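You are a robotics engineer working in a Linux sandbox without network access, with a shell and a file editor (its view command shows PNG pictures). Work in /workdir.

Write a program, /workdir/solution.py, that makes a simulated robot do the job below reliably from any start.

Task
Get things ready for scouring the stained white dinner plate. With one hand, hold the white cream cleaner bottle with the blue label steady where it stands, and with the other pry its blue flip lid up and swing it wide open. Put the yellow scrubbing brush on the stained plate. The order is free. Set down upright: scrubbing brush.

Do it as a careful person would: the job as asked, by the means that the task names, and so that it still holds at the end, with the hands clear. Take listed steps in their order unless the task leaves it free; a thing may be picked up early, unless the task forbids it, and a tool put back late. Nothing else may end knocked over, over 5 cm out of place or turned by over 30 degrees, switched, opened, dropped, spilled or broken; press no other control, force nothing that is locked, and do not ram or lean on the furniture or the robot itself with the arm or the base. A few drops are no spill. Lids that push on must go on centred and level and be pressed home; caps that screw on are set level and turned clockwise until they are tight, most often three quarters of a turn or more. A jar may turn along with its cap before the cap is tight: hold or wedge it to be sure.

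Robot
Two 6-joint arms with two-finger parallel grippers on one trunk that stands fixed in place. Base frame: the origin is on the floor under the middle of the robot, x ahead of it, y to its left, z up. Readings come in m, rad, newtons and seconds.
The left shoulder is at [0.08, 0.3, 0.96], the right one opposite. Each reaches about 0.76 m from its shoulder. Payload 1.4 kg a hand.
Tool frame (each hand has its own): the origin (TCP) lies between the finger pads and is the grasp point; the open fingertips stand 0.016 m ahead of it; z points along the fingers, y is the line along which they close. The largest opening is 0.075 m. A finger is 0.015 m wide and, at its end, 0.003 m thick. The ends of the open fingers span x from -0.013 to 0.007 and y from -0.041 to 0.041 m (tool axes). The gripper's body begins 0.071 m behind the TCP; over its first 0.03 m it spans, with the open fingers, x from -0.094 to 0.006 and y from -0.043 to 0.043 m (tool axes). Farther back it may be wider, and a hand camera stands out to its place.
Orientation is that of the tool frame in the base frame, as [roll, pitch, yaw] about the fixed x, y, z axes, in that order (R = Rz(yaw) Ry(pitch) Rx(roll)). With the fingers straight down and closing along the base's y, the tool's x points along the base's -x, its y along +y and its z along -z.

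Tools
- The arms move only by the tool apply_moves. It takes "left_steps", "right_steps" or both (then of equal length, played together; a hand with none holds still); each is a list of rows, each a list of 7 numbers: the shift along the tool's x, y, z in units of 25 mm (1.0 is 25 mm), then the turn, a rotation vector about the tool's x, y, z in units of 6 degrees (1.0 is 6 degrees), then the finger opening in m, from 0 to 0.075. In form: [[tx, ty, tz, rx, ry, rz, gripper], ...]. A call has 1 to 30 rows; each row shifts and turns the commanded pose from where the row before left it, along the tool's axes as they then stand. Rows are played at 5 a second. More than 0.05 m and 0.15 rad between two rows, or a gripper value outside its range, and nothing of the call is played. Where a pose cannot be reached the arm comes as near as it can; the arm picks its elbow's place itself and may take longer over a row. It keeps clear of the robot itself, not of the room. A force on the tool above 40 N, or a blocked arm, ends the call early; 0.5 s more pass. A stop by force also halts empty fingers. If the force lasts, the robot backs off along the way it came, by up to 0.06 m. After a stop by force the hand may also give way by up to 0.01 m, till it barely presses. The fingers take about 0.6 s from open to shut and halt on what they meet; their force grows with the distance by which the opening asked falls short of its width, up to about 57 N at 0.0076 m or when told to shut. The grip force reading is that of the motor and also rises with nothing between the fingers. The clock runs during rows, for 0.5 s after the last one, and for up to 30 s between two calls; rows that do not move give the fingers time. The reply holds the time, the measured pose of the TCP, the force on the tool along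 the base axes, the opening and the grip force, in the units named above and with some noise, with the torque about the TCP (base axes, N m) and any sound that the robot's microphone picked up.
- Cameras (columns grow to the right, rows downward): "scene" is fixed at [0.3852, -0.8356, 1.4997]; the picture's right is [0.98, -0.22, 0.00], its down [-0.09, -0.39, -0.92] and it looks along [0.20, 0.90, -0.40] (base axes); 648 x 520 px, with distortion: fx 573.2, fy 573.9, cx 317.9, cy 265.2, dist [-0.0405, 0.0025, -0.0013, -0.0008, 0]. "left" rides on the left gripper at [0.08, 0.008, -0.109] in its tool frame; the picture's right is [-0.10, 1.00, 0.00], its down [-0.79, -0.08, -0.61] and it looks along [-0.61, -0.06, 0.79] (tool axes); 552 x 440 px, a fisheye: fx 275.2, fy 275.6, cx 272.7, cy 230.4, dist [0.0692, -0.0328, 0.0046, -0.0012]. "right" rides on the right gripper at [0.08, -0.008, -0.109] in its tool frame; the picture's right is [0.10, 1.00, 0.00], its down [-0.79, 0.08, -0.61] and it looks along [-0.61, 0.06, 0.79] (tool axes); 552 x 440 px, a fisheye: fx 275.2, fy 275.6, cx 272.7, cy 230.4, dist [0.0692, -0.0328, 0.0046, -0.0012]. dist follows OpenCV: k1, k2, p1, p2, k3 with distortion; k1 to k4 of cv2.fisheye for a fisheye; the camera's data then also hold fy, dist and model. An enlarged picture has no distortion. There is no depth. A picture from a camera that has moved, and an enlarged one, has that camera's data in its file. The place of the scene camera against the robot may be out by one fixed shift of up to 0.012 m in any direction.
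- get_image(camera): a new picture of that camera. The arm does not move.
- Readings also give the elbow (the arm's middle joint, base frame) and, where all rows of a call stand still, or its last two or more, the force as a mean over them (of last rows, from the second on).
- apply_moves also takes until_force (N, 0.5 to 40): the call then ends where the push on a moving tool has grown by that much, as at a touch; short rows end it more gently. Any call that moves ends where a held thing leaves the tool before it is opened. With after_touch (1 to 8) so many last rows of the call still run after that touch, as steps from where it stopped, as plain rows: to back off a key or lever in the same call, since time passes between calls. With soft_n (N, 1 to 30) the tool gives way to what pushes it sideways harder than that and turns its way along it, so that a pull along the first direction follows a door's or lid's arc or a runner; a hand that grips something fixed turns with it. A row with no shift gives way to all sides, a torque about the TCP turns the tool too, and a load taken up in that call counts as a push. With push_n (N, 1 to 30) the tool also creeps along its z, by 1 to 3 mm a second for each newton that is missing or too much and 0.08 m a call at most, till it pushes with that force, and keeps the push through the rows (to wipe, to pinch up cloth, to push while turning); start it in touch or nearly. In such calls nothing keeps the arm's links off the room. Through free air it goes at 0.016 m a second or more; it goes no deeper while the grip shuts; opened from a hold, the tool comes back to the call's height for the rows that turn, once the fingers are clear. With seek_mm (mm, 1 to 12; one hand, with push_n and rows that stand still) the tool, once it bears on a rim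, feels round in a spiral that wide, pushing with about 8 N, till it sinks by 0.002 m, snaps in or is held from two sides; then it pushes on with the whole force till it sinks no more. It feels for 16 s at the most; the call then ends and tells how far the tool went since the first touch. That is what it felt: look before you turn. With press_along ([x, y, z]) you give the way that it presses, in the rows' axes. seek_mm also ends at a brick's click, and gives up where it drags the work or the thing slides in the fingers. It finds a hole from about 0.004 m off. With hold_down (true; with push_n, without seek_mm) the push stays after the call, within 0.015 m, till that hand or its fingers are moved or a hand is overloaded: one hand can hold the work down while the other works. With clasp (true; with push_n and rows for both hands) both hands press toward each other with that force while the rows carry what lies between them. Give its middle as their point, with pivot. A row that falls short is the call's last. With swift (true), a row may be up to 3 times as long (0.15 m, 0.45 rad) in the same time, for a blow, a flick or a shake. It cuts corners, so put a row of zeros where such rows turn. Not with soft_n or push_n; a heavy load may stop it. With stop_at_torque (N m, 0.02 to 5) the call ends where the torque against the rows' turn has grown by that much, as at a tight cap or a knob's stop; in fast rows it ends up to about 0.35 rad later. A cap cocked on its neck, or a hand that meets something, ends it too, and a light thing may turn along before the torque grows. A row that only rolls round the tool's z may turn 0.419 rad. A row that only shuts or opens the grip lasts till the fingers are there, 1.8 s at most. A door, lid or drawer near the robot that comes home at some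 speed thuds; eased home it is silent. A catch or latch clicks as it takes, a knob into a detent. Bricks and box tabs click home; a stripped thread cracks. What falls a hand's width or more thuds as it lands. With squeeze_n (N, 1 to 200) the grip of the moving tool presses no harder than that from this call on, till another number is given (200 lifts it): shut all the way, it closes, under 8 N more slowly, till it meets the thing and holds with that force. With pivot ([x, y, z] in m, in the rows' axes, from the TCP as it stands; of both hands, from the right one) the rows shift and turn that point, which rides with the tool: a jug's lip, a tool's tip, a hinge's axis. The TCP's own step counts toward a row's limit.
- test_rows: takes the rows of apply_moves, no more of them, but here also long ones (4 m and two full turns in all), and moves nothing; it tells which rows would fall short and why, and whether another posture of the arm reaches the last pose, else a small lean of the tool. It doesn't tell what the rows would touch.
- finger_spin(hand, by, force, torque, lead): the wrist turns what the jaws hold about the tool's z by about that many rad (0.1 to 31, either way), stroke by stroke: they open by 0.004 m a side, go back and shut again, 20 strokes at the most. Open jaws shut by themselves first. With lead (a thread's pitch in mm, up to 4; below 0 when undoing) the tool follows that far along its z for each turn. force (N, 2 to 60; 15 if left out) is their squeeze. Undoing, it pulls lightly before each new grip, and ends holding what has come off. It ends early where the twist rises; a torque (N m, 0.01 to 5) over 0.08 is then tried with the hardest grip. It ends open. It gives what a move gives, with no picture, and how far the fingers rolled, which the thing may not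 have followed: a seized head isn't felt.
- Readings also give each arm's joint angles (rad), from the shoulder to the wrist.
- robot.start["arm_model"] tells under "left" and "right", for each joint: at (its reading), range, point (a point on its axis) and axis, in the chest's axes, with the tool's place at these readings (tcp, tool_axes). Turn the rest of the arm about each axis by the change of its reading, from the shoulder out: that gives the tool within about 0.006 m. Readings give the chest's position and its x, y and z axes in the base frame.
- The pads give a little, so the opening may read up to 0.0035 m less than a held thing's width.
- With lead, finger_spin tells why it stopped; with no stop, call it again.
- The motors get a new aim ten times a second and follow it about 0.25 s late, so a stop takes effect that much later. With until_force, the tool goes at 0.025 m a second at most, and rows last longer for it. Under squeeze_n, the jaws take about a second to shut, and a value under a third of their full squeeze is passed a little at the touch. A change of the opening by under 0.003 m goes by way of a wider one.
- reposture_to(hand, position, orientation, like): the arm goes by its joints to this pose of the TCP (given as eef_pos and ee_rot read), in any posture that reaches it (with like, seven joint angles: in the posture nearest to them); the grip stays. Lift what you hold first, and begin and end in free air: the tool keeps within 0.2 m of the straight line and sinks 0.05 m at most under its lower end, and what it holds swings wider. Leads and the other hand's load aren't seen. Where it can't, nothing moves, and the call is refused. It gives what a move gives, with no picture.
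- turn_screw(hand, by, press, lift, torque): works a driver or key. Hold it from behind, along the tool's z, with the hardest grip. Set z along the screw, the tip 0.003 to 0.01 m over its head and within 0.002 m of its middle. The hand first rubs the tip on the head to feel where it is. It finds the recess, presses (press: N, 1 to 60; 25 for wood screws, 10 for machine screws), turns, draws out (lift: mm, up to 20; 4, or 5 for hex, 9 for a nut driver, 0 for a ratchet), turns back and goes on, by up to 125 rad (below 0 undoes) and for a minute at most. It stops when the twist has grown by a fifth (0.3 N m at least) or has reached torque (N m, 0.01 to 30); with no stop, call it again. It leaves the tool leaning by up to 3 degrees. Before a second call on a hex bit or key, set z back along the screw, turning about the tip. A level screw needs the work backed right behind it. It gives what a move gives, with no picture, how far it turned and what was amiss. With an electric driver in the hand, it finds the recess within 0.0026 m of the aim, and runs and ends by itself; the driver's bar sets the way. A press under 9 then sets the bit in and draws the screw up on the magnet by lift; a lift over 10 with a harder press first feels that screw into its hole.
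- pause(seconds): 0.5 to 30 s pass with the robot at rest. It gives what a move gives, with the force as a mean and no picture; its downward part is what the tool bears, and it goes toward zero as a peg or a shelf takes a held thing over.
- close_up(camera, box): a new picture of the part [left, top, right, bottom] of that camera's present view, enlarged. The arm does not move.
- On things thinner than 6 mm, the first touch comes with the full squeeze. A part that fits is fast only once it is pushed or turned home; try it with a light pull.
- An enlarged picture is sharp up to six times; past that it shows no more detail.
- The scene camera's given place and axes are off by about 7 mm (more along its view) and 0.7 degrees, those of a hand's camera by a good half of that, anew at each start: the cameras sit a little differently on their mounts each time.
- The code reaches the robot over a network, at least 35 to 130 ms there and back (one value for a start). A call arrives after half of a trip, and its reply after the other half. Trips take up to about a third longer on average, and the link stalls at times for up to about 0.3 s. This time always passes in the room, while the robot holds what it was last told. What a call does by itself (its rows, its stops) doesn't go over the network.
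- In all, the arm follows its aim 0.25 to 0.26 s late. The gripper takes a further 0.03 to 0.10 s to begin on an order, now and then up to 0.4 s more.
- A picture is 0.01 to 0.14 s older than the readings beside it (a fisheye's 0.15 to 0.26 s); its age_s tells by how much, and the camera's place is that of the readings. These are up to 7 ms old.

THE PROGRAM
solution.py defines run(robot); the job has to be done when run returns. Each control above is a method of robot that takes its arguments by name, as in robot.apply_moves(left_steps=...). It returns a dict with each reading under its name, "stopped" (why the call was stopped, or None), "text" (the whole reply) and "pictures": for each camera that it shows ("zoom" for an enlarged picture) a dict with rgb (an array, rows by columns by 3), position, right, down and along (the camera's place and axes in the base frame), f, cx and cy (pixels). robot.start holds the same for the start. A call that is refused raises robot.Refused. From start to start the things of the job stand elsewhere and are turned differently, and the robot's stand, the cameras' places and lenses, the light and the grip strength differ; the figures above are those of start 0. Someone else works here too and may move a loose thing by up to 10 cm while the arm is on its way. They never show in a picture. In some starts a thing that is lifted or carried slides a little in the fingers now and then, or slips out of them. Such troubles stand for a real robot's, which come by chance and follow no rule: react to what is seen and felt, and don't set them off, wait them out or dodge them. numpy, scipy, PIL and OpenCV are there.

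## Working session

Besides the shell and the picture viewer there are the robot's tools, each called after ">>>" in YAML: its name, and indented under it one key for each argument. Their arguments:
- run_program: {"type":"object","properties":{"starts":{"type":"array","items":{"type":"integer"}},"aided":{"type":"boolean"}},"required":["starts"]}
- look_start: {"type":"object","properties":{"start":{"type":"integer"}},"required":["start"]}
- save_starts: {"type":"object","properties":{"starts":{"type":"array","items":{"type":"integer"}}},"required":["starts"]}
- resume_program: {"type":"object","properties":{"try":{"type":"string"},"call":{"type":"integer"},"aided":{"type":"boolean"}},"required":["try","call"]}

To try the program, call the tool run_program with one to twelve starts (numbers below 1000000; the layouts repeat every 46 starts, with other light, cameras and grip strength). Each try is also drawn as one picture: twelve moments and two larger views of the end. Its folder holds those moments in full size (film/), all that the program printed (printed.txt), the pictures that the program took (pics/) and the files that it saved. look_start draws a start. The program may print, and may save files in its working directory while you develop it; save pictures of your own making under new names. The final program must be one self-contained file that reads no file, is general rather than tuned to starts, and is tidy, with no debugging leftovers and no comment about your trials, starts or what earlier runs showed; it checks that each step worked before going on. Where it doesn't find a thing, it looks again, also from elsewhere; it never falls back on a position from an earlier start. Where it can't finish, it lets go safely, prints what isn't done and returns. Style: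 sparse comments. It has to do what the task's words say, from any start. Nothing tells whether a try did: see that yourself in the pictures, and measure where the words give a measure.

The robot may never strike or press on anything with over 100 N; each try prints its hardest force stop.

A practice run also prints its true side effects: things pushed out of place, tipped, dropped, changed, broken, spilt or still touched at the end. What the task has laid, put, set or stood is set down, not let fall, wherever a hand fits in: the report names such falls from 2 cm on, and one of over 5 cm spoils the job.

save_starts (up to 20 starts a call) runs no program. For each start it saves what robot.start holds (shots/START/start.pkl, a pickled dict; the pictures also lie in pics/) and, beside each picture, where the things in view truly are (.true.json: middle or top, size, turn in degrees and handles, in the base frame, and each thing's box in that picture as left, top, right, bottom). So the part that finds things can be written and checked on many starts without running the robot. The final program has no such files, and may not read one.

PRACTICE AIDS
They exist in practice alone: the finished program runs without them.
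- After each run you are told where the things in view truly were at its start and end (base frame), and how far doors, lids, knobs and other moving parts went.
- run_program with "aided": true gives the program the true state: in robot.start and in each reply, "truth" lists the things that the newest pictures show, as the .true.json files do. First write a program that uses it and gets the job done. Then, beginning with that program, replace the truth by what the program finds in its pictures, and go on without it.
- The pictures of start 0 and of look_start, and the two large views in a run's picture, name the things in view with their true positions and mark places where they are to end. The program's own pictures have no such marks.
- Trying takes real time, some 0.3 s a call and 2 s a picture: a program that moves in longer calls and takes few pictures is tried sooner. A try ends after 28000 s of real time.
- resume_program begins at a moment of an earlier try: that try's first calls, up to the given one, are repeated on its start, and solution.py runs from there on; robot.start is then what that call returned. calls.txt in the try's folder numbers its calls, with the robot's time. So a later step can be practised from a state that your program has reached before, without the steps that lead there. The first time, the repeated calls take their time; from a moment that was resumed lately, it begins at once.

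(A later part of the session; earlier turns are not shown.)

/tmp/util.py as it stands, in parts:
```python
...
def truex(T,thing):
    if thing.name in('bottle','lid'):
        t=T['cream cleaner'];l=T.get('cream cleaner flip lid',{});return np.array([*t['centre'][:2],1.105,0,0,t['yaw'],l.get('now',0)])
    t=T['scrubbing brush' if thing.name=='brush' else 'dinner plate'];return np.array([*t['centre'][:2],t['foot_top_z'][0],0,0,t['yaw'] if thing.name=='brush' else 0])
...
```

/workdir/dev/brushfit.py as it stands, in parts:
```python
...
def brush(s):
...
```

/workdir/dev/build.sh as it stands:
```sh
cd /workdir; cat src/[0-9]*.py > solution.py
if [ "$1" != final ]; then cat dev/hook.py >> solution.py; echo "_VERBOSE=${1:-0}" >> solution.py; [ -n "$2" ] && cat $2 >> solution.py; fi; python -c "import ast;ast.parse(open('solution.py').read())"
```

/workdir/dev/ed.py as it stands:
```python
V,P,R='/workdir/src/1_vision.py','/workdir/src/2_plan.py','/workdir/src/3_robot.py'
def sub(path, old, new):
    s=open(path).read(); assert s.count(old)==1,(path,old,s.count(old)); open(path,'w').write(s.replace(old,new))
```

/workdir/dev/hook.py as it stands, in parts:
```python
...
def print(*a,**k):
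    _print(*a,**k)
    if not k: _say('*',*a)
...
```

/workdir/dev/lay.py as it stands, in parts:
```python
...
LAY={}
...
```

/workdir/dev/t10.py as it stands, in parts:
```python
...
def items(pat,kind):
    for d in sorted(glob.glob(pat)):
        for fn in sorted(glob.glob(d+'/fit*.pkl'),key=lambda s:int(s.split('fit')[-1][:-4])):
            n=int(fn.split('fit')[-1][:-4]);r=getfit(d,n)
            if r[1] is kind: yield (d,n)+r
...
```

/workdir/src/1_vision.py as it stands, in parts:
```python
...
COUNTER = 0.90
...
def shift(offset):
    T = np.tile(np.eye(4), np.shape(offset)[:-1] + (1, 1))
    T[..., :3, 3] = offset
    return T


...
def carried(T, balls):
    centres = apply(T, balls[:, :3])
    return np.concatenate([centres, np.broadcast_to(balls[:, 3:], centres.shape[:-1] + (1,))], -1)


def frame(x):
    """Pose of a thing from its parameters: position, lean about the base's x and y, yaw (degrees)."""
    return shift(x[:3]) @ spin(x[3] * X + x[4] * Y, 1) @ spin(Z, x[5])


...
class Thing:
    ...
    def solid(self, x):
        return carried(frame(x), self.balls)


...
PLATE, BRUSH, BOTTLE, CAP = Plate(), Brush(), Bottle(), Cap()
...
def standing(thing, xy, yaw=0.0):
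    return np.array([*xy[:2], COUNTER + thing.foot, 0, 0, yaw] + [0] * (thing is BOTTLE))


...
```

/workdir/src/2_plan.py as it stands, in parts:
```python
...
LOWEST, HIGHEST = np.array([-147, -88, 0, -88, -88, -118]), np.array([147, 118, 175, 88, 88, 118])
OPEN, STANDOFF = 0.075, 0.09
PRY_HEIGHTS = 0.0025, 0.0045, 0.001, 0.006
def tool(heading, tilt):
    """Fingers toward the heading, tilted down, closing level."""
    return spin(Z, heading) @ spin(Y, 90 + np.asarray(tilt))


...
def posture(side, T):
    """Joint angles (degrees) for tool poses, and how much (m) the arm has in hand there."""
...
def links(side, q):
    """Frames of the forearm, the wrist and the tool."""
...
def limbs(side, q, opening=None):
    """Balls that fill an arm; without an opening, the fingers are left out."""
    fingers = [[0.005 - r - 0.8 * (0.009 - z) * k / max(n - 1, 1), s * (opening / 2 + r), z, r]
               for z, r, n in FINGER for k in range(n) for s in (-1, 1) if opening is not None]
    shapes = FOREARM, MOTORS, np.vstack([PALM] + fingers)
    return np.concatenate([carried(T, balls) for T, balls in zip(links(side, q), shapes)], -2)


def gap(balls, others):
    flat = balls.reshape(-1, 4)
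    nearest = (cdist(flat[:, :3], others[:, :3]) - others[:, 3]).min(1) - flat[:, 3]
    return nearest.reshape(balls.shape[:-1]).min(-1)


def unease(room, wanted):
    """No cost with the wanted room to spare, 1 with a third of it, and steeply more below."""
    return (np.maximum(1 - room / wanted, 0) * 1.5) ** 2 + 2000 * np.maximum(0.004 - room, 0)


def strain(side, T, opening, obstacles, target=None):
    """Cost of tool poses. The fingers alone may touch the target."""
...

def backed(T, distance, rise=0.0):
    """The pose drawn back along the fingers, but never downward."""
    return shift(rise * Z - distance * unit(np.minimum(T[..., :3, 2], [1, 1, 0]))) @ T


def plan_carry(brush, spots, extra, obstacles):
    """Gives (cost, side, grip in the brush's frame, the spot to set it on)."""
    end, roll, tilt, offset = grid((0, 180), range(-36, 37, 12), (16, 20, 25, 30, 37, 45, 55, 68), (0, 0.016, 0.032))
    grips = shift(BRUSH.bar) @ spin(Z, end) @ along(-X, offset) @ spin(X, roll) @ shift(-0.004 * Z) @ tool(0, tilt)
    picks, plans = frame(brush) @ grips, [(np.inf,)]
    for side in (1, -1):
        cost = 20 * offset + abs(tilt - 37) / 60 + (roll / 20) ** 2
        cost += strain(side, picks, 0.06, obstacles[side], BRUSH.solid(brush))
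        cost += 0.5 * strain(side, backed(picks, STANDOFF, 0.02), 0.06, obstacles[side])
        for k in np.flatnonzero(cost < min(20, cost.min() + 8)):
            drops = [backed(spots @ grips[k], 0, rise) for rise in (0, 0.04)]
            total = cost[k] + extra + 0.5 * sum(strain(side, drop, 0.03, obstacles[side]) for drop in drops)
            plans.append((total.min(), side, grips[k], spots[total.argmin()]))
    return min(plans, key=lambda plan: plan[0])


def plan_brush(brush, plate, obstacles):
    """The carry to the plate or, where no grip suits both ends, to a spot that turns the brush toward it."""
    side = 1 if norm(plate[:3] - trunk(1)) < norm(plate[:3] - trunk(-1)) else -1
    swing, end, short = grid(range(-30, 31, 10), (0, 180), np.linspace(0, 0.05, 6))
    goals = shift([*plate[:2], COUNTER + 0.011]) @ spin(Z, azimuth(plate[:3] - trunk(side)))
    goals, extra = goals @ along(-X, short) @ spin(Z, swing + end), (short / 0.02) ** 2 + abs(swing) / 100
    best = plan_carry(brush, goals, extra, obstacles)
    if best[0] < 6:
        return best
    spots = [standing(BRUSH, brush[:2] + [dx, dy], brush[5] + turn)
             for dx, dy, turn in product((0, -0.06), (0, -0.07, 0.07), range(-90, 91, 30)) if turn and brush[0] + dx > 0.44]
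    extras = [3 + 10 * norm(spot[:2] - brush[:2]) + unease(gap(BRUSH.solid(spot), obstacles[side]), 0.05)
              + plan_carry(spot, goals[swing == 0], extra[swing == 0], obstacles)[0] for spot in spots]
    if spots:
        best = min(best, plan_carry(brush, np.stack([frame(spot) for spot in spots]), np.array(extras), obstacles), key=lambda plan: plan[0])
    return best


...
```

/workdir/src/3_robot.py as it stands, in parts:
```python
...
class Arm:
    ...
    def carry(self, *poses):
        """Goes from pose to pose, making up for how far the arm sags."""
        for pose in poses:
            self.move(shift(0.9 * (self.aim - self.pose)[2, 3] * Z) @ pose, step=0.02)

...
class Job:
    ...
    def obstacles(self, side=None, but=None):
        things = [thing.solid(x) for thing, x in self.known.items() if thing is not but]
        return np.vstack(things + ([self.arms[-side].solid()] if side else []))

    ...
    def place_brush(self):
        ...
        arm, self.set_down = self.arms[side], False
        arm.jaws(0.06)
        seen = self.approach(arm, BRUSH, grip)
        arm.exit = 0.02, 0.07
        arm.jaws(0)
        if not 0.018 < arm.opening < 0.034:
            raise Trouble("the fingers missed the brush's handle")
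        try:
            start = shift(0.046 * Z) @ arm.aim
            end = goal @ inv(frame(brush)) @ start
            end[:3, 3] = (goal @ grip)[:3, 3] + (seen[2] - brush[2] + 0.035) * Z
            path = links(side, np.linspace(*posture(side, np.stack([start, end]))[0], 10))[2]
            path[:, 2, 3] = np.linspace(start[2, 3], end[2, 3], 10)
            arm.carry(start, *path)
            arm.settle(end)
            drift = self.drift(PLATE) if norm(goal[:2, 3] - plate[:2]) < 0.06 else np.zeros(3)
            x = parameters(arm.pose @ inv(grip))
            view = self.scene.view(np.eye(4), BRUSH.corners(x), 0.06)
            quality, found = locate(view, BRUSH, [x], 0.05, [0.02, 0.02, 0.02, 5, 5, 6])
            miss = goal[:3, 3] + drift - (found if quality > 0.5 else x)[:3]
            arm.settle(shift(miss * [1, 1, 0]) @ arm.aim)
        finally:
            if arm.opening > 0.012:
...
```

```bash
cd /workdir && python - <<'EOF'
import sys;sys.path.insert(0,'dev')
from ed import *
sub(P,'''def backed(T, distance, rise=0.0):''','''def between(a, b, share):
    """The pose that lies this share of the way from a to b."""
    T = shift(a[:3, 3] + share * (b - a)[..., :3, 3])
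    turn = Rotation.from_matrix(a[:3, :3].T @ b[..., :3, :3]).as_rotvec()
    T[..., :3, :3] = a[:3, :3] @ Rotation.from_rotvec(share * turn).as_matrix()
    return T


def backed(T, distance, rise=0.0):''')
sub(P,'''            drops = [backed(spots @ grips[k], 0, rise) for rise in (0, 0.04)]
            total = cost[k] + extra + 0.5 * sum(strain(side, drop, 0.03, obstacles[side]) for drop in drops)
''','''            drops = spots @ grips[k]
            ways = drops, shift(LIFT * Z) @ drops, shift(LIFT * Z) @ between(picks[k], drops, 0.4)
            total = cost[k] + extra + 0.5 * sum(strain(side, T, 0.03, obstacles[side]) for T in ways)
''')
sub(P,'OPEN, STANDOFF = 0.075, 0.09','OPEN, STANDOFF, LIFT = 0.075, 0.09, 0.058')
sub(R,'''            start = shift(0.046 * Z) @ arm.aim
            end = goal @ inv(frame(brush)) @ start
            end[:3, 3] = (goal @ grip)[:3, 3] + (seen[2] - brush[2] + 0.035) * Z
            path = links(side, np.linspace(*posture(side, np.stack([start, end]))[0], 10))[2]
            path[:, 2, 3] = np.linspace(start[2, 3], end[2, 3], 10)
            arm.carry(start, *path)
''','''            start = shift(LIFT * Z) @ arm.aim
            end = goal @ inv(frame(brush)) @ start
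            end[:3, 3] = (goal @ grip)[:3, 3] + (seen[2] - brush[2] + COUNTER + LIFT - goal[2, 3]) * Z
            arm.carry(start, *(between(start, end, share) for share in np.linspace(0, 1, 8)))
''')
EOF
bash dev/build.sh 0; cat dev/t6.py; cat dev/lay.py | head -30
```

```text
from util import *
from lay import LAY
import time;np.set_printoptions(suppress=True)
def ht(G): return round(azimuth(G[:3,2])),round(np.degrees(np.arcsin(-G[2,2])))
for s,T in LAY.items():
    if any(a.isdigit() for a in sys.argv[1:]) and str(s) not in sys.argv: continue
    t0=time.time();b,r,p=(truex(T,k) for k in(BOTTLE,BRUSH,PLATE));o=f'{s:2d}'
    P=(0,) if 'h' in sys.argv else plan_brush(r,p,{g:np.vstack([BOTTLE.solid(b),PLATE.solid(p),limbs(-g,posture(-g,shift([.27,-.3*g,1.15])@tool(25*g,48))[0],OPEN)]) for g in(1,-1)})
    o+=f' br {P[0]:.1f}'
    if len(P)>1: o+=f' {"RL"[P[1]>0]} t{ht(P[2])[1]} roll{np.degrees(np.arcsin(P[2][2,1])):.0f} off{abs(P[2][0,3]+.0096)*1000:.0f} sh{np.linalg.norm(P[3][:2,3]-p[:2])*1000:.0f}'
    if len(P)>1 and P[3][2,3]<0.905: o+=f' via {parameters(P[3])[[0,1,5]].round(2)} from {r[[0,1,5]].round(2)}'
    if 'b' in sys.argv: print(o,f'{time.time()-t0:.1f}s') if P[0]>4 else 0;continue
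    obs=np.vstack([PLATE.solid(p),BRUSH.solid(np.r_[p[:2],0.91,0,0,0])])
    H=plan_hold(b,obs);o=o+f'| hold {H[0]:.1f}'
    if H[1]:
        side=H[1];h,t=ht(H[2]);o+=f' {"RL"[side>0]} d{wrap(2*h)/2:.0f} t{t} z{H[2][2,3]*1000:.0f} |'
        hol=limbs(side,posture(side,frame(b)@H[2])[0],0.046)
        for a in(0,60,112):
            b[6]=a;c,h,t,d=plan_stroke(-side,b,obs,hol);g=min(gap(limbs(-side,posture(-side,frame(b)@CAP.swing(u)@pinches(a,h,t))[0],w),hol) for u,w in((0,.06),(d,.06)));o+=f' {c:.1f} g{g*1000:.0f} {"BF"[int(h>0)]}{abs(h)-90:.0f} t{t:.0f} +{d};'
    print(o,f'{time.time()-t0:.1f}s')
import json,numpy as np
LAY={}
for s in range(46):
    T={}
    for c in('scene','left','right'):
        for t in json.load(open(f'/workdir/shots/{s}/pics/000_{c}.true.json'))['things']: T.setdefault(t['name'],t)
    LAY[s]=T
def wrap(a): return (a+180)%360-180
if __name__=='__main__':
  for s,T in LAY.items():
    b=T['cream cleaner'];c=np.array(b['centre']);psi=wrap(b['yaw']-90)
    o=f'{s:2d} B({c[0]:.2f},{c[1]:5.2f}) psi{psi:5.0f}'
    for n,g in(('L',1),('R',-1)):
        d=c[:2]-[0.06,0.3*g];a=np.degrees(np.arctan2(d[1],d[0]));o+=f' {n} d{np.hypot(*d):.2f} r{a:4.0f} al{wrap(a-psi-180):5.0f}'
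    r=T['scrubbing brush'];p=T['dinner plate']
    o+=f" br({r['centre'][0]:.2f},{r['centre'][1]:5.2f}) {r['yaw']:4.0f} pl({p['centre'][0]:.2f},{p['centre'][1]:5.2f}) dR{np.hypot(p['centre'][0]-.06,p['centre'][1]+.3):.2f}"
    print(o)
```

```bash
cd /workdir && cat dev/util.py | head -20; cat > dev/t23.py <<'EOF'
from util import *
from lay import LAY
import time;np.set_printoptions(suppress=True)
rng=np.random.default_rng(int(sys.argv[1]))
for s,T in LAY.items():
    b,r,p=(truex(T,k) for k in(BOTTLE,BRUSH,PLATE));tag=''
    if int(sys.argv[1]):
        for _ in range(50):
            a=rng.uniform(0,6.28);d=rng.uniform(.04,.1)*np.array([np.cos(a),np.sin(a)]);r2=r.copy();r2[:2]+=d
            if gap(BRUSH.solid(r2),np.vstack([BOTTLE.solid(b),PLATE.solid(p)]))>0.01 and r2[0]>p[0]-0.33: break
        r=r2
    t0=time.time()
    P=plan_brush(r,p,{g:np.vstack([BOTTLE.solid(b),PLATE.solid(p),limbs(-g,posture(-g,shift([.27,-.3*g,1.15])@tool(25*g,48))[0],OPEN)]) for g in(1,-1)})
    if len(P)==1: print(s,'inf',r[[0,1,5]].round(2));continue
    _,side,grip,goal=P
    a=shift(LIFT*Z)@frame(r)@grip;e=goal@grip;e[2,3]=a[2,3]
    path=np.stack([between(a,e,t) for t in np.linspace(0,1,15)]);q,sl=posture(side,path)
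    g1=gap(limbs(side,q,0.026),BOTTLE.solid(b)).min();g2=gap(carried(path@inv(grip),BRUSH.balls),BOTTLE.solid(b)).min()
    if P[0]>5 or sl.min()<0.003 or min(g1,g2)<0.03: print(s,'%.1f'%P[0],side,'relay' if goal[2,3]<0.905 else 'short %.0f'%(norm(goal[:2,3]-p[:2])*1e3),'slack %.0f arm %.0f brush %.0f'%(sl.min()*1e3,g1*1e3,g2*1e3),'%.1fs'%(time.time()-t0))
EOF
cd dev; (python t23.py 0 > a.txt &  python t23.py 1 > b.txt; wait); cat a.txt; echo; cat b.txt
```

```text
import sys,json,glob,cv2,numpy as np,pickle
sys.path.insert(0,'/workdir/dev')
def load(f):
    d=json.load(open(f[:-4]+'.json'));d['rgb']=cv2.imread(f)[...,::-1].copy();return d
src=''.join(open(f).read() for f in sorted(glob.glob('/workdir/src/[0-9]*.py')))
exec(compile(src,'main','exec'),globals())
def overlay(v,thing,x,col=(255,0,0),im=None):
    im=v.rgb.astype(np.uint8).copy() if im is None else im;S=Silhouette(v,thing,x);i,j,sh,n=S.outline(thing.grain);P=thing.placed(x,S.vertices)
    for u in v.project(P[i]*(1-sh)+P[j]*sh): cv2.circle(im,(int(u[0]*16),int(u[1]*16)),16,col,-1,cv2.LINE_AA,4)
    return im
def sheet(ims,cols,size=None,names=None,out='/workdir/dev/m.png'):
    size=size or ims[0].shape[1::-1];g=[cv2.resize(i,size,interpolation=cv2.INTER_AREA) for i in ims]
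    for k,n in enumerate(names or []): cv2.putText(g[k],str(n),(3,13),0,0.45,(0,255,0),1)
    while len(g)%cols: g.append(0*g[0])
    cv2.imwrite(out,np.vstack([np.hstack(g[i:i+cols]) for i in range(0,len(g),cols)])[...,::-1])
def truex(T,thing):
    if thing.name in('bottle','lid'):
        t=T['cream cleaner'];l=T.get('cream cleaner flip lid',{});return np.array([*t['centre'][:2],1.105,0,0,t['yaw'],l.get('now',0)])
    t=T['scrubbing brush' if thing.name=='brush' else 'dinner plate'];return np.array([*t['centre'][:2],t['foot_top_z'][0],0,0,t['yaw'] if thing.name=='brush' else 0])
def diff(x,t):
2 5.0 -1 short 20 slack 8 arm 164 brush 205 0.2s
3 9.1 1 short 40 slack 10 arm 14 brush 70 0.3s
5 6.7 -1 short 30 slack 15 arm 236 brush 180 5.6s
7 8.0 1 relay slack 22 arm 83 brush 107 5.0s
10 9.0 -1 short 40 slack 12 arm 249 brush 198 4.3s
12 6.7 -1 short 30 slack 16 arm 295 brush 232 5.4s
16 7.8 -1 relay slack 18 arm 51 brush 89 5.6s
20 6.5 -1 short 20 slack 8 arm 91 brush -6 3.6s
21 7.9 -1 short 30 slack 12 arm 174 brush 159 4.6s
22 6.8 -1 short 30 slack 14 arm 233 brush 167 5.9s
25 6.2 -1 short 20 slack 15 arm 281 brush 191 4.7s
26 9.7 -1 relay slack 23 arm 203 brush 167 5.4s
27 7.1 -1 short 30 slack 9 arm 281 brush 190 5.9s
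28 5.1 -1 short 30 slack 8 arm 147 brush 139 0.3s
37 7.7 -1 relay slack 14 arm 119 brush 150 4.5s
38 6.3 -1 relay slack 38 arm 142 brush 82 3.6s
41 11.0 -1 relay slack 27 arm 222 brush 193 4.3s
45 5.9 -1 short 20 slack 11 arm 155 brush 210 0.3s

3 8.5 1 short 40 slack 10 arm 19 brush 78 0.3s
5 6.7 -1 short 30 slack 15 arm 178 brush 115 3.0s
7 7.7 1 relay slack 43 arm 128 brush 153 5.8s
10 9.3 -1 relay slack 38 arm 305 brush 255 4.6s
12 6.7 -1 short 30 slack 16 arm 318 brush 287 4.6s
13 5.1 -1 short 20 slack 11 arm 99 brush 96 0.4s
16 10.1 -1 relay slack 31 arm 78 brush 58 4.8s
19 3.6 -1 short 20 slack 12 arm 25 brush 48 0.2s
20 9.1 -1 relay slack 58 arm 114 brush 66 3.0s
21 7.9 -1 short 30 slack 12 arm 154 brush 113 3.9s
22 6.8 -1 short 30 slack 14 arm 278 brush 221 5.0s
25 9.3 -1 short 40 slack 9 arm 291 brush 238 4.8s
26 10.0 -1 relay slack 23 arm 223 brush 218 5.0s
27 7.1 -1 short 30 slack 9 arm 285 brush 222 5.3s
28 5.1 -1 short 30 slack 8 arm 106 brush 89 0.4s
33 5.0 1 relay slack 23 arm 199 brush 271 4.0s
34 7.2 -1 short 20 slack 8 arm 138 brush 142 5.7s
37 6.7 -1 relay slack 43 arm 134 brush 145 5.0s
38 6.5 -1 relay slack 16 arm 112 brush 49 6.5s
41 8.7 -1 relay slack 24 arm 200 brush 148 5.2s
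45 5.9 -1 short 20 slack 11 arm 106 brush 167 0.3s
```

```bash
cd /workdir && python - <<'EOF'
import sys;sys.path.insert(0,'dev')
from ed import *
sub(P,'''            ways = drops, shift(LIFT * Z) @ drops, shift(LIFT * Z) @ between(picks[k], drops, 0.4)
            total = cost[k] + extra + 0.5 * sum(strain(side, T, 0.03, obstacles[side]) for T in ways)
''','''            way = shift(LIFT * Z) @ np.stack([between(picks[k], drops, share) for share in (0.15, 0.35, 0.6, 1)])
            swept = unease(gap(carried(way @ inv(grips[k]), BRUSH.balls), obstacles[side]), 0.025)
            total = (swept + 0.5 * strain(side, way, 0.03, obstacles[side])).max(0)
            total += cost[k] + extra + 0.5 * strain(side, drops, 0.03, obstacles[side])
''')
EOF
cd dev; (python t23.py 0 > a.txt &  python t23.py 2 > b.txt; wait); cat a.txt; echo; cat b.txt
```

```text
2 5.0 -1 short 20 slack 8 arm 164 brush 205 0.7s
3 8.7 1 short 40 slack 10 arm 14 brush 70 0.8s
5 6.7 -1 short 30 slack 15 arm 236 brush 180 9.4s
7 8.0 1 relay slack 22 arm 83 brush 107 8.9s
10 9.0 -1 short 40 slack 12 arm 249 brush 198 6.5s
12 6.7 -1 short 30 slack 16 arm 295 brush 232 10.0s
16 7.8 -1 relay slack 18 arm 51 brush 89 10.4s
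20 8.0 -1 relay slack 49 arm 99 brush 43 8.0s
21 7.9 -1 short 30 slack 12 arm 174 brush 159 10.9s
22 6.8 -1 short 30 slack 14 arm 233 brush 167 12.8s
25 6.2 -1 short 20 slack 15 arm 281 brush 191 9.3s
26 9.7 -1 relay slack 23 arm 203 brush 167 10.7s
27 7.1 -1 short 30 slack 9 arm 281 brush 190 11.9s
28 5.1 -1 short 30 slack 8 arm 147 brush 139 1.4s
37 7.7 -1 relay slack 14 arm 119 brush 150 8.1s
38 6.3 -1 relay slack 38 arm 142 brush 82 7.4s
41 11.0 -1 relay slack 27 arm 222 brush 193 8.1s
45 5.9 -1 short 20 slack 11 arm 155 brush 210 1.0s

2 5.4 -1 short 20 slack 8 arm 125 brush 162 0.6s
3 15.5 1 short 50 slack 10 arm -2 brush 17 0.7s
5 6.7 -1 short 30 slack 15 arm 256 brush 219 7.2s
7 7.5 1 relay slack 56 arm 73 brush 82 10.2s
10 9.0 -1 relay slack 66 arm 219 brush 181 8.9s
12 6.7 -1 short 30 slack 16 arm 206 brush 140 10.3s
14 5.6 -1 short 30 slack 16 arm 293 brush 244 0.7s
16 8.0 -1 relay slack 6 arm 82 brush 145 9.3s
18 5.0 -1 short 10 slack 10 arm 32 brush 30 1.1s
20 9.6 1 relay slack 33 arm 33 brush 38 12.4s
21 7.9 -1 short 30 slack 12 arm 174 brush 132 11.8s
22 6.8 -1 short 30 slack 14 arm 190 brush 132 11.7s
25 6.0 -1 short 30 slack 17 arm 297 brush 194 0.7s
26 10.1 -1 relay slack 28 arm 245 brush 240 9.5s
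27 7.1 -1 short 30 slack 9 arm 285 brush 232 13.0s
28 5.1 -1 short 30 slack 8 arm 191 brush 199 1.2s
33 5.4 1 relay slack 15 arm 192 brush 285 7.7s
37 6.6 -1 relay slack 37 arm 148 brush 156 9.4s
38 6.7 -1 relay slack 39 arm 98 brush 35 12.8s
41 11.1 -1 relay slack 20 arm 279 brush 235 7.0s
44 7.1 -1 relay slack 50 arm 287 brush 251 9.8s
45 5.9 -1 short 20 slack 11 arm 189 brush 240 0.8s
```

```bash
cd /workdir && python - <<'EOF'
import sys;sys.path.insert(0,'dev')
from ed import *
sub(P,'''    spots = [standing(BRUSH, brush[:2] + [dx, dy], brush[5] + turn)
             for dx, dy, turn in product((0, -0.06), (0, -0.07, 0.07), range(-90, 91, 30)) if turn and brush[0] + dx > 0.44]
''','''    moves = product((0, -0.06) if brush[0] > 0.54 else (0,), (0, -0.07, 0.07), (-90, -60, -30, 30, 60, 90))
    spots = [standing(BRUSH, brush[:2] + [dx, dy], brush[5] + turn) for dx, dy, turn in moves]
''')
sub(P,'''    if spots:
        best = min(best, plan_carry(brush, np.stack([frame(spot) for spot in spots]), np.array(extras), obstacles), key=lambda plan: plan[0])
    return best
''','''    relay = plan_carry(brush, np.stack([frame(spot) for spot in spots]), np.array(extras), obstacles)
    return min(best, relay, key=lambda plan: plan[0])
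''')
EOF
cd dev; python lay.py | grep -E "^( 3|20|41|26|10) "; python t6.py b 3 7 16 20 26 37 38 41 10 | cut -c1-150
```

```text
 3 B(0.50, 0.05) psi  -67 L d0.50 r -30 al -143 R d0.56 r  39 al  -74 br(0.43,-0.13)  -58 pl(0.72,-0.08) dR0.70
10 B(0.60, 0.14) psi  -79 L d0.57 r -17 al -118 R d0.69 r  39 al  -62 br(0.63,-0.17)   87 pl(0.82,-0.18) dR0.77
20 B(0.60, 0.04) psi   20 L d0.60 r -26 al  134 R d0.64 r  32 al -168 br(0.47,-0.02)  101 pl(0.82,-0.19) dR0.77
26 B(0.58, 0.14) psi  -41 L d0.55 r -17 al -156 R d0.69 r  40 al  -99 br(0.55,-0.14)  103 pl(0.82,-0.18) dR0.77
41 B(0.60, 0.12) psi  -45 L d0.57 r -18 al -153 R d0.69 r  38 al  -97 br(0.61,-0.19)   96 pl(0.81,-0.15) dR0.76
 7 br 8.0 L t30 roll0 off0 sh246 via [ 0.56 -0.06 -2.  ] from [  0.56  -0.06 -62.  ] 10.6s
10 br 9.0 R t20 roll-36 off16 sh40 7.5s
16 br 7.8 R t58 roll24 off0 sh276 via [ 0.5  -0.13 -6.  ] from [  0.56  -0.13 -66.  ] 9.7s
20 br 8.0 R t36 roll-12 off0 sh391 via [ 0.47 -0.02 11.  ] from [  0.47  -0.02 101.  ] 7.5s
26 br 9.7 R t58 roll-24 off0 sh269 via [ 0.55 -0.14 73.  ] from [  0.55  -0.14 103.  ] 10.0s
37 br 7.7 R t58 roll-24 off0 sh262 via [ 0.53 -0.3  28.  ] from [ 0.59 -0.3  88.  ] 7.4s
38 br 6.3 R t37 roll0 off0 sh276 via [  0.48   0.01 -94.  ] from [   0.48    0.08 -124.  ] 6.6s
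41 br 11.0 R t35 roll-36 off0 sh260 via [ 0.55 -0.19 36.  ] from [ 0.61 -0.19 96.  ] 7.9s
```

```bash
cd /workdir && bash dev/build.sh 0
```

```text
(no output)
```

>>> run_program:
  starts: [11,17,20,3,26,41,37,28]
  aided: true

```text
start 11: the program ran to its end; ended at 271 s after 184 calls; force stops 0; side effects: none; picture: runs/035_start11/film.png
truly, at the start (base frame, m): cream cleaner middle [0.43, 0.216, 1.003], turned 111.0 degrees; cream cleaner flip lid middle [0.43, 0.216, 1.11], turned to -0.0 degrees (shut 0.0, open 150.0); scrubbing brush middle [0.47, 0.047, 0.942], turned -178.0 degrees; dinner plate middle [0.74, -0.008, 0.912], turned -6.0 degrees; dishwasher power button middle [0.395, 0.23, 0.771], slid to -0.0 (shut 0.0, open 0.002); dishwasher start button middle [0.395, -0.11, 0.771], slid to -0.0 (shut 0.0, open 0.002); dishwasher program dial middle [0.386, 0.17, 0.777], turned to 0.0 degrees (shut 0.0, open 240.0); middle cupboard drawer middle [0.606, -0.436, 0.771], slid to 0.0 (shut 0.0, open 0.473)
truly, at the end (base frame, m): cream cleaner middle [0.431, 0.214, 1.003], turned 111.0 degrees; cream cleaner flip lid middle [0.394, 0.2, 1.114], turned to 149.3 degrees (shut 0.0, open 150.0); scrubbing brush middle [0.718, -0.001, 0.955], turned 167.0 degrees; dinner plate middle [0.74, -0.008, 0.912], turned -6.0 degrees; dishwasher program dial middle [0.386, 0.17, 0.777], turned to 0.0 degrees (shut 0.0, open 240.0); dishwasher start button middle [0.395, -0.11, 0.771], slid to -0.0 (shut 0.0, open 0.002)
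truly, parts that move: cream cleaner flip lid turns from 0 (shut) to 150 (open) degrees: -0 at the start, -0 to 149.3 on the way, 149.3 at the end; dishwasher power button slides from 0 (shut) to 2 (open) mm: -0 at the start, -0 to -0 on the way, -0 at the end; dishwasher start button slides from 0 (shut) to 2 (open) mm: -0 at the start, -0 to -0 on the way, -0 at the end; dishwasher program dial turns from 0 (shut) to 240 (open) degrees: 0 at the start, 0 to 0 on the way, 0 at the end; middle cupboard drawer slides from 0 (shut) to 473 (open) mm: 0 at the start, 0 to 0 on the way, 0 at the end

start 17: the program ran to its end; ended at 324 s after 213 calls; force stops 0; side effects: none; picture: runs/035_start17/film.png
truly, at the start (base frame, m): cream cleaner middle [0.458, 0.106, 1.003], turned -31.0 degrees; cream cleaner flip lid middle [0.458, 0.106, 1.11], turned to -0.0 degrees (shut 0.0, open 150.0); scrubbing brush middle [0.54, -0.135, 0.942], turned -45.0 degrees; dinner plate middle [0.77, -0.23, 0.912], turned -90.0 degrees; dishwasher power button middle [0.395, 0.23, 0.771], slid to -0.0 (shut 0.0, open 0.002); dishwasher program dial middle [0.386, 0.17, 0.777], turned to 0.0 degrees (shut 0.0, open 240.0); dishwasher start button middle [0.395, -0.11, 0.771], slid to -0.0 (shut 0.0, open 0.002); middle cupboard drawer middle [0.606, -0.436, 0.771], slid to 0.0 (shut 0.0, open 0.473)
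truly, at the end (base frame, m): cream cleaner middle [0.459, 0.104, 1.003], turned -31.0 degrees; cream cleaner flip lid middle [0.479, 0.137, 1.115], turned to 144.1 degrees (shut 0.0, open 150.0); scrubbing brush middle [0.766, -0.229, 0.948], turned 6.0 degrees; dinner plate middle [0.769, -0.23, 0.912], turned -90.0 degrees; dishwasher program dial middle [0.386, 0.17, 0.777], turned to 0.0 degrees (shut 0.0, open 240.0); dishwasher start button middle [0.395, -0.11, 0.771], slid to -0.0 (shut 0.0, open 0.002)
truly, parts that move: cream cleaner flip lid turns from 0 (shut) to 150 (open) degrees: -0 at the start, -0 to 144.1 on the way, 144.1 at the end; dishwasher power button slides from 0 (shut) to 2 (open) mm: -0 at the start, -0 to -0 on the way, -0 at the end; dishwasher program dial turns from 0 (shut) to 240 (open) degrees: 0 at the start, 0 to 0 on the way, 0 at the end; dishwasher start button slides from 0 (shut) to 2 (open) mm: -0 at the start, -0 to -0 on the way, -0 at the end; middle cupboard drawer slides from 0 (shut) to 473 (open) mm: 0 at the start, 0 to 0 on the way, 0 at the end

start 20: the program ran to its end; ended at 421 s after 291 calls; force stops 0; side effects: none; picture: runs/035_start20/film.png
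truly, at the start (base frame, m): cream cleaner middle [0.605, 0.04, 1.003], turned 110.0 degrees; cream cleaner flip lid middle [0.605, 0.04, 1.11], turned to -0.0 degrees (shut 0.0, open 150.0); scrubbing brush middle [0.467, -0.019, 0.942], turned 101.0 degrees; dinner plate middle [0.82, -0.187, 0.912], turned -90.0 degrees; dishwasher power button middle [0.445, 0.28, 0.771], slid to -0.0 (shut 0.0, open 0.002); dishwasher program dial middle [0.436, 0.22, 0.777], turned to 0.0 degrees (shut 0.0, open 240.0); dishwasher start button middle [0.445, -0.06, 0.771], slid to -0.0 (shut 0.0, open 0.002); middle cupboard drawer middle [0.656, -0.386, 0.771], slid to 0.0 (shut 0.0, open 0.473)
truly, at the end (base frame, m): cream cleaner middle [0.604, 0.04, 1.003], turned 109.0 degrees; cream cleaner flip lid middle [0.567, 0.027, 1.115], turned to 145.7 degrees (shut 0.0, open 150.0); scrubbing brush middle [0.795, -0.186, 0.955], turned 6.0 degrees; dinner plate middle [0.82, -0.187, 0.912], turned -90.0 degrees; dishwasher program dial middle [0.436, 0.22, 0.777], turned to 0.0 degrees (shut 0.0, open 240.0)
truly, parts that move: cream cleaner flip lid turns from 0 (shut) to 150 (open) degrees: -0 at the start, -0 to 145.7 on the way, 145.7 at the end; dishwasher power button slides from 0 (shut) to 2 (open) mm: -0 at the start, -0 to -0 on the way, -0 at the end; dishwasher program dial turns from 0 (shut) to 240 (open) degrees: 0 at the start, 0 to 0 on the way, 0 at the end; dishwasher start button slides from 0 (shut) to 2 (open) mm: -0 at the start, -0 to -0 on the way, -0 at the end; middle cupboard drawer slides from 0 (shut) to 473 (open) mm: 0 at the start, 0 to 0 on the way, 0 at the end

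start 3: the program ran to its end; ended at 282 s after 193 calls; force stops 0; side effects: none; picture: runs/035_start3/film.png
truly, at the start (base frame, m): cream cleaner middle [0.498, 0.051, 1.003], turned 23.0 degrees; cream cleaner flip lid middle [0.498, 0.051, 1.11], turned to -0.0 degrees (shut 0.0, open 150.0); scrubbing brush middle [0.434, -0.127, 0.942], turned -58.0 degrees; dinner plate middle [0.72, -0.077, 0.912], turned -90.0 degrees; dishwasher power button middle [0.345, 0.18, 0.771], slid to -0.0 (shut 0.0, open 0.002); dishwasher program dial middle [0.336, 0.12, 0.777], turned to 0.0 degrees (shut 0.0, open 240.0); dishwasher start button middle [0.345, -0.16, 0.771], slid to -0.0 (shut 0.0, open 0.002); middle cupboard drawer middle [0.556, -0.486, 0.771], slid to 0.0 (shut 0.0, open 0.473); teaspoon middle [0.6, -0.65, 0.907], turned -90.0 degrees
truly, at the end (base frame, m): cream cleaner middle [0.499, 0.052, 1.003], turned 23.0 degrees; cream cleaner flip lid middle [0.484, 0.088, 1.115], turned to 146.5 degrees (shut 0.0, open 150.0); scrubbing brush middle [0.692, -0.079, 0.956], turned 2.0 degrees; dinner plate middle [0.72, -0.077, 0.912], turned -90.0 degrees; dishwasher start button middle [0.345, -0.16, 0.771], slid to -0.0 (shut 0.0, open 0.002); dishwasher power button middle [0.345, 0.18, 0.771], slid to -0.0 (shut 0.0, open 0.002); dishwasher program dial middle [0.336, 0.12, 0.777], turned to 0.0 degrees (shut 0.0, open 240.0)
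truly, parts that move: cream cleaner flip lid turns from 0 (shut) to 150 (open) degrees: -0 at the start, -0 to 146.5 on the way, 146.5 at the end; dishwasher power button slides from 0 (shut) to 2 (open) mm: -0 at the start, -0 to -0 on the way, -0 at the end; dishwasher program dial turns from 0 (shut) to 240 (open) degrees: 0 at the start, 0 to 0 on the way, 0 at the end; dishwasher start button slides from 0 (shut) to 2 (open) mm: -0 at the start, -0 to -0 on the way, -0 at the end; middle cupboard drawer slides from 0 (shut) to 473 (open) mm: 0 at the start, 0 to 0 on the way, 0 at the end

start 26: the program ran to its end; ended at 375 s after 263 calls; force stops 0; side effects: none; picture: runs/035_start26/film.png
truly, at the start (base frame, m): cream cleaner middle [0.584, 0.143, 1.003], turned 49.0 degrees; cream cleaner flip lid middle [0.584, 0.143, 1.11], turned to -0.0 degrees (shut 0.0, open 150.0); scrubbing brush middle [0.553, -0.143, 0.942], turned 103.0 degrees; dinner plate middle [0.82, -0.179, 0.912], turned -90.0 degrees; dishwasher start button middle [0.445, -0.26, 0.771], slid to -0.0 (shut 0.0, open 0.002); dishwasher power button middle [0.445, 0.08, 0.771], slid to -0.0 (shut 0.0, open 0.002); dishwasher program dial middle [0.436, 0.02, 0.777], turned to 0.0 degrees (shut 0.0, open 240.0)
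truly, at the end (base frame, m): cream cleaner middle [0.585, 0.144, 1.003], turned 49.0 degrees; cream cleaner flip lid middle [0.555, 0.169, 1.115], turned to 145.0 degrees (shut 0.0, open 150.0); scrubbing brush middle [0.797, -0.176, 0.955], turned 8.0 degrees; dinner plate middle [0.82, -0.179, 0.912], turned -90.0 degrees; dishwasher start button middle [0.445, -0.26, 0.771], slid to -0.0 (shut 0.0, open 0.002)
truly, parts that move: cream cleaner flip lid turns from 0 (shut) to 150 (open) degrees: -0 at the start, -0 to 145 on the way, 145 at the end; dishwasher start button slides from 0 (shut) to 2 (open) mm: -0 at the start, -0 to -0 on the way, -0 at the end; dishwasher power button slides from 0 (shut) to 2 (open) mm: -0 at the start, -0 to -0 on the way, -0 at the end; dishwasher program dial turns from 0 (shut) to 240 (open) degrees: 0 at the start, 0 to 0 on the way, 0 at the end; middle cupboard drawer slides from 0 (shut) to 473 (open) mm: 0 at the start, 0 to 0 on the way, 0 at the end
the brush has been moved

start 41: the program ran to its end; ended at 340 s after 229 calls; force stops 0; side effects: none; picture: runs/035_start41/film.png
truly, at the start (base frame, m): cream cleaner middle [0.603, 0.122, 1.003], turned 45.0 degrees; cream cleaner flip lid middle [0.603, 0.122, 1.11], turned to -0.0 degrees (shut 0.0, open 150.0); scrubbing brush middle [0.612, -0.19, 0.942], turned 96.0 degrees; dinner plate middle [0.81, -0.154, 0.912], turned 90.0 degrees; dishwasher start button middle [0.445, -0.26, 0.771], slid to -0.0 (shut 0.0, open 0.002); dishwasher power button middle [0.445, 0.08, 0.771], slid to -0.0 (shut 0.0, open 0.002); dishwasher program dial middle [0.436, 0.02, 0.777], turned to 0.0 degrees (shut 0.0, open 240.0)
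truly, at the end (base frame, m): cream cleaner middle [0.604, 0.123, 1.003], turned 45.0 degrees; cream cleaner flip lid middle [0.577, 0.149, 1.117], turned to 138.8 degrees (shut 0.0, open 150.0); scrubbing brush middle [0.795, -0.153, 0.954], turned 27.0 degrees; dinner plate middle [0.81, -0.154, 0.912], turned 90.0 degrees; dishwasher start button middle [0.445, -0.26, 0.771], slid to -0.0 (shut 0.0, open 0.002)
truly, parts that move: cream cleaner flip lid turns from 0 (shut) to 150 (open) degrees: -0 at the start, -0 to 138.8 on the way, 138.8 at the end; dishwasher start button slides from 0 (shut) to 2 (open) mm: -0 at the start, -0 to -0 on the way, -0 at the end; dishwasher power button slides from 0 (shut) to 2 (open) mm: -0 at the start, -0 to -0 on the way, -0 at the end; dishwasher program dial turns from 0 (shut) to 240 (open) degrees: 0 at the start, 0 to 0 on the way, 0 at the end; middle cupboard drawer slides from 0 (shut) to 473 (open) mm: 0 at the start, 0 to 0 on the way, 0 at the end; pull nozzle slides from 0 (shut) to 4 (open) mm: -0 at the start, -0 to -0 on the way, -0 at the end

start 37: the program ran to its end; ended at 386 s after 266 calls; force stops 0; side effects: none; picture: runs/035_start37/film.png
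truly, at the start (base frame, m): cream cleaner middle [0.491, -0.065, 1.003], turned 23.0 degrees; cream cleaner flip lid middle [0.491, -0.065, 1.11], turned to -0.0 degrees (shut 0.0, open 150.0); scrubbing brush middle [0.586, -0.299, 0.942], turned 88.0 degrees; dinner plate middle [0.786, -0.266, 0.912], turned -177.0 degrees; dishwasher power button middle [0.445, 0.23, 0.771], slid to -0.0 (shut 0.0, open 0.002); dishwasher program dial middle [0.436, 0.17, 0.777], turned to 0.0 degrees (shut 0.0, open 240.0); dishwasher start button middle [0.445, -0.11, 0.771], slid to -0.0 (shut 0.0, open 0.002); middle cupboard drawer middle [0.656, -0.436, 0.771], slid to 0.0 (shut 0.0, open 0.473)
truly, at the end (base frame, m): cream cleaner middle [0.489, -0.059, 1.003], turned 25.0 degrees; cream cleaner flip lid middle [0.473, -0.023, 1.114], turned to 147.8 degrees (shut 0.0, open 150.0); scrubbing brush middle [0.779, -0.271, 0.948], turned 3.0 degrees; dinner plate middle [0.784, -0.266, 0.912], turned -177.0 degrees; dishwasher program dial middle [0.436, 0.17, 0.777], turned to 0.0 degrees (shut 0.0, open 240.0)
truly, parts that move: cream cleaner flip lid turns from 0 (shut) to 150 (open) degrees: -0 at the start, -0 to 147.8 on the way, 147.8 at the end; dishwasher power button slides from 0 (shut) to 2 (open) mm: -0 at the start, -0 to -0 on the way, -0 at the end; dishwasher program dial turns from 0 (shut) to 240 (open) degrees: 0 at the start, 0 to 0 on the way, 0 at the end; dishwasher start button slides from 0 (shut) to 2 (open) mm: -0 at the start, -0 to -0 on the way, -0 at the end; middle cupboard drawer slides from 0 (shut) to 473 (open) mm: 0 at the start, 0 to 0 on the way, 0 at the end

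start 28: the program ran to its end; ended at 278 s after 187 calls; force stops 0; side effects: none; picture: runs/035_start28/film.png
truly, at the start (base frame, m): cream cleaner middle [0.527, 0.098, 1.003], turned -103.0 degrees; cream cleaner flip lid middle [0.527, 0.098, 1.11], turned to -0.0 degrees (shut 0.0, open 150.0); scrubbing brush middle [0.578, -0.107, 0.942], turned 13.0 degrees; dinner plate middle [0.82, -0.154, 0.912], turned -90.0 degrees; dishwasher start button middle [0.445, -0.26, 0.771], slid to -0.0 (shut 0.0, open 0.002); dishwasher power button middle [0.445, 0.08, 0.771], slid to -0.0 (shut 0.0, open 0.002); dishwasher program dial middle [0.436, 0.02, 0.777], turned to 0.0 degrees (shut 0.0, open 240.0)
truly, at the end (base frame, m): cream cleaner middle [0.527, 0.101, 1.003], turned -103.0 degrees; cream cleaner flip lid middle [0.565, 0.093, 1.115], turned to 144.8 degrees (shut 0.0, open 150.0); scrubbing brush middle [0.817, -0.153, 0.948], turned -1.0 degrees; dinner plate middle [0.82, -0.154, 0.912], turned -90.0 degrees; dishwasher start button middle [0.445, -0.26, 0.771], slid to -0.0 (shut 0.0, open 0.002)
truly, parts that move: cream cleaner flip lid turns from 0 (shut) to 150 (open) degrees: -0 at the start, -0 to 144.8 on the way, 144.8 at the end; dishwasher start button slides from 0 (shut) to 2 (open) mm: -0 at the start, -0 to -0 on the way, -0 at the end; dishwasher power button slides from 0 (shut) to 2 (open) mm: -0 at the start, -0 to -0 on the way, -0 at the end; dishwasher program dial turns from 0 (shut) to 240 (open) degrees: 0 at the start, 0 to 0 on the way, 0 at the end
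```

```bash
cd /workdir && python dev/sum.py 035 | cut -c1-330; grep -h "lower" runs/035*/dbg.txt | tr '\n' ' '
```

```text
3(3) |brush 5.4 1 h-8 t18 r-24 J26 |hold 1.4 -1 h0 t4 r0 z-89 J45 0/0 J39 36/33 33/33 32/32 J40 65/67 64/67 J40 99/101 97/101 J40 134/133 133/134 132/134 J39 144/146 S146/146
11(11) |brush 5.2 1 h176 t20 r-12 J26 |hold 2.4 -1 h0 t4 r0 z-89 J45 0/0 J39 31/32 J40 61/62 60/62 J40 87/85 85/85 82/85 J40 101/103 102/103 100/103 J40 118/121 J40 150/149 S149/149
17(17) |brush 1.9 -1 h6 t24 r12 J26 |hold 2.6 1 h0 t12 r0 z-107 J45 0/0 J39 36/38 37/38 37/37 J40 71/74 72/74 J40 107/106 108/106 J40 117/119 J40 136/138 J40 145/144 S145/144
20(20) |brush 7.0 -1 h-9 t36 r-12 J26 |brush 3.6 -1 h0 t20 r0 J25 |hold 1.9 1 h180 t4 r0 z-89 J45 0/0 J39 31/27 29/27 J40 56/52 55/52 J40 82/80 79/80 76/80 74/80 J40 106/103 104/103 104/104 J40 130/128 129/128 129/129 J40 147/146 S144/146
26(26) |brush 10.0 -1 h-45 t58 r-24 J26 |brush 4.8 -1 h0 t20 r0 * the brush has been moved |brush 5.0 -1 h-4 t20 r-12 J26 |hold 1.4 -1 h0 t4 r0 z-89 J45 0/0 J39 0/0 J39 38/35 36/35 35/35 J40 67/68 64/68 J40 100/102 101/102 J39 138/137 J39 147/145 S146/145
28(28) |brush 4.5 -1 h8 t18 r24 J26 |hold 1.7 -1 h180 t12 r0 z-107 J45 0/0 J39 36/37 J40 63/67 67/67 68/67 J40 110/98 107/98 J40 132/126 133/126 128/126 126/126 J40 146/145 S144/145
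37(37) |brush 7.6 -1 h-45 t58 r-24 J25 |brush 1.6 -1 h0 t25 r0 J26 |hold 1.6 -1 h0 t4 r0 z-89 J45 0/0 J39 20/22 15/22 18/22 16/22 J40 53/56 54/56 53/56 J40 90/94 89/94 J40 127/130 J40 149/148 S149/148
41(41) |brush 13.2 -1 h-40 t42 r-36 J23 09Brq0.16 |brush 5.7 -1 h-7 t15 r-24 J26 |hold 1.6 -1 h0 t12 r0 z-107 J45 0/0 J39 37/35 35/35 J40 68/70 67/70 66/70 J40 100/104 102/104 J39 140/139 S139/139
  lower 6 [-3.8 -0.3 -0.6] [-0.  -0.6 -0.1] 0.0262   lower 8 [-7.5  2.2  2.6] [-0.5 -1.9 -0.4] 0.026   lower 9 [-3.   0.2  0.5] [ 0.  -0.9  0.3] 0.0259   lower 7 [-3.9  0.9  2.7] [-0.2 -1.3 -0. ] 0.0252   lower 9 [-3.9 -6.9 -1.1] [ 1.6 -0.6 -0.2] 0.025   lower 7 [-4.1 -0.9  3.1] [ 0.4 -1.7  0.3] 0.026   lower 8 [-5.6  0.9  8.3] [-1.  -3.   0.1] 0.0256   lower 6 [-2.6 -2.5  2.4] [ 0.6 -1.1 -0.7] 0.0257   lower 9 [-4.7 -4.9 -2.4] [ 1.1 -1.4  0.4] 0.0252   lower 8 [-5.7  0.3  3.2] [-0.1 -1.7  0. ] 0.0255   lower 8 [-1.7 -2.9 -1.1] [ 1.  -0.6 -0.3] 0.0224   lower 7 [-5.8 -2.5  0.7] [ 0.6 -0.9 -0.3] 0.026 
```

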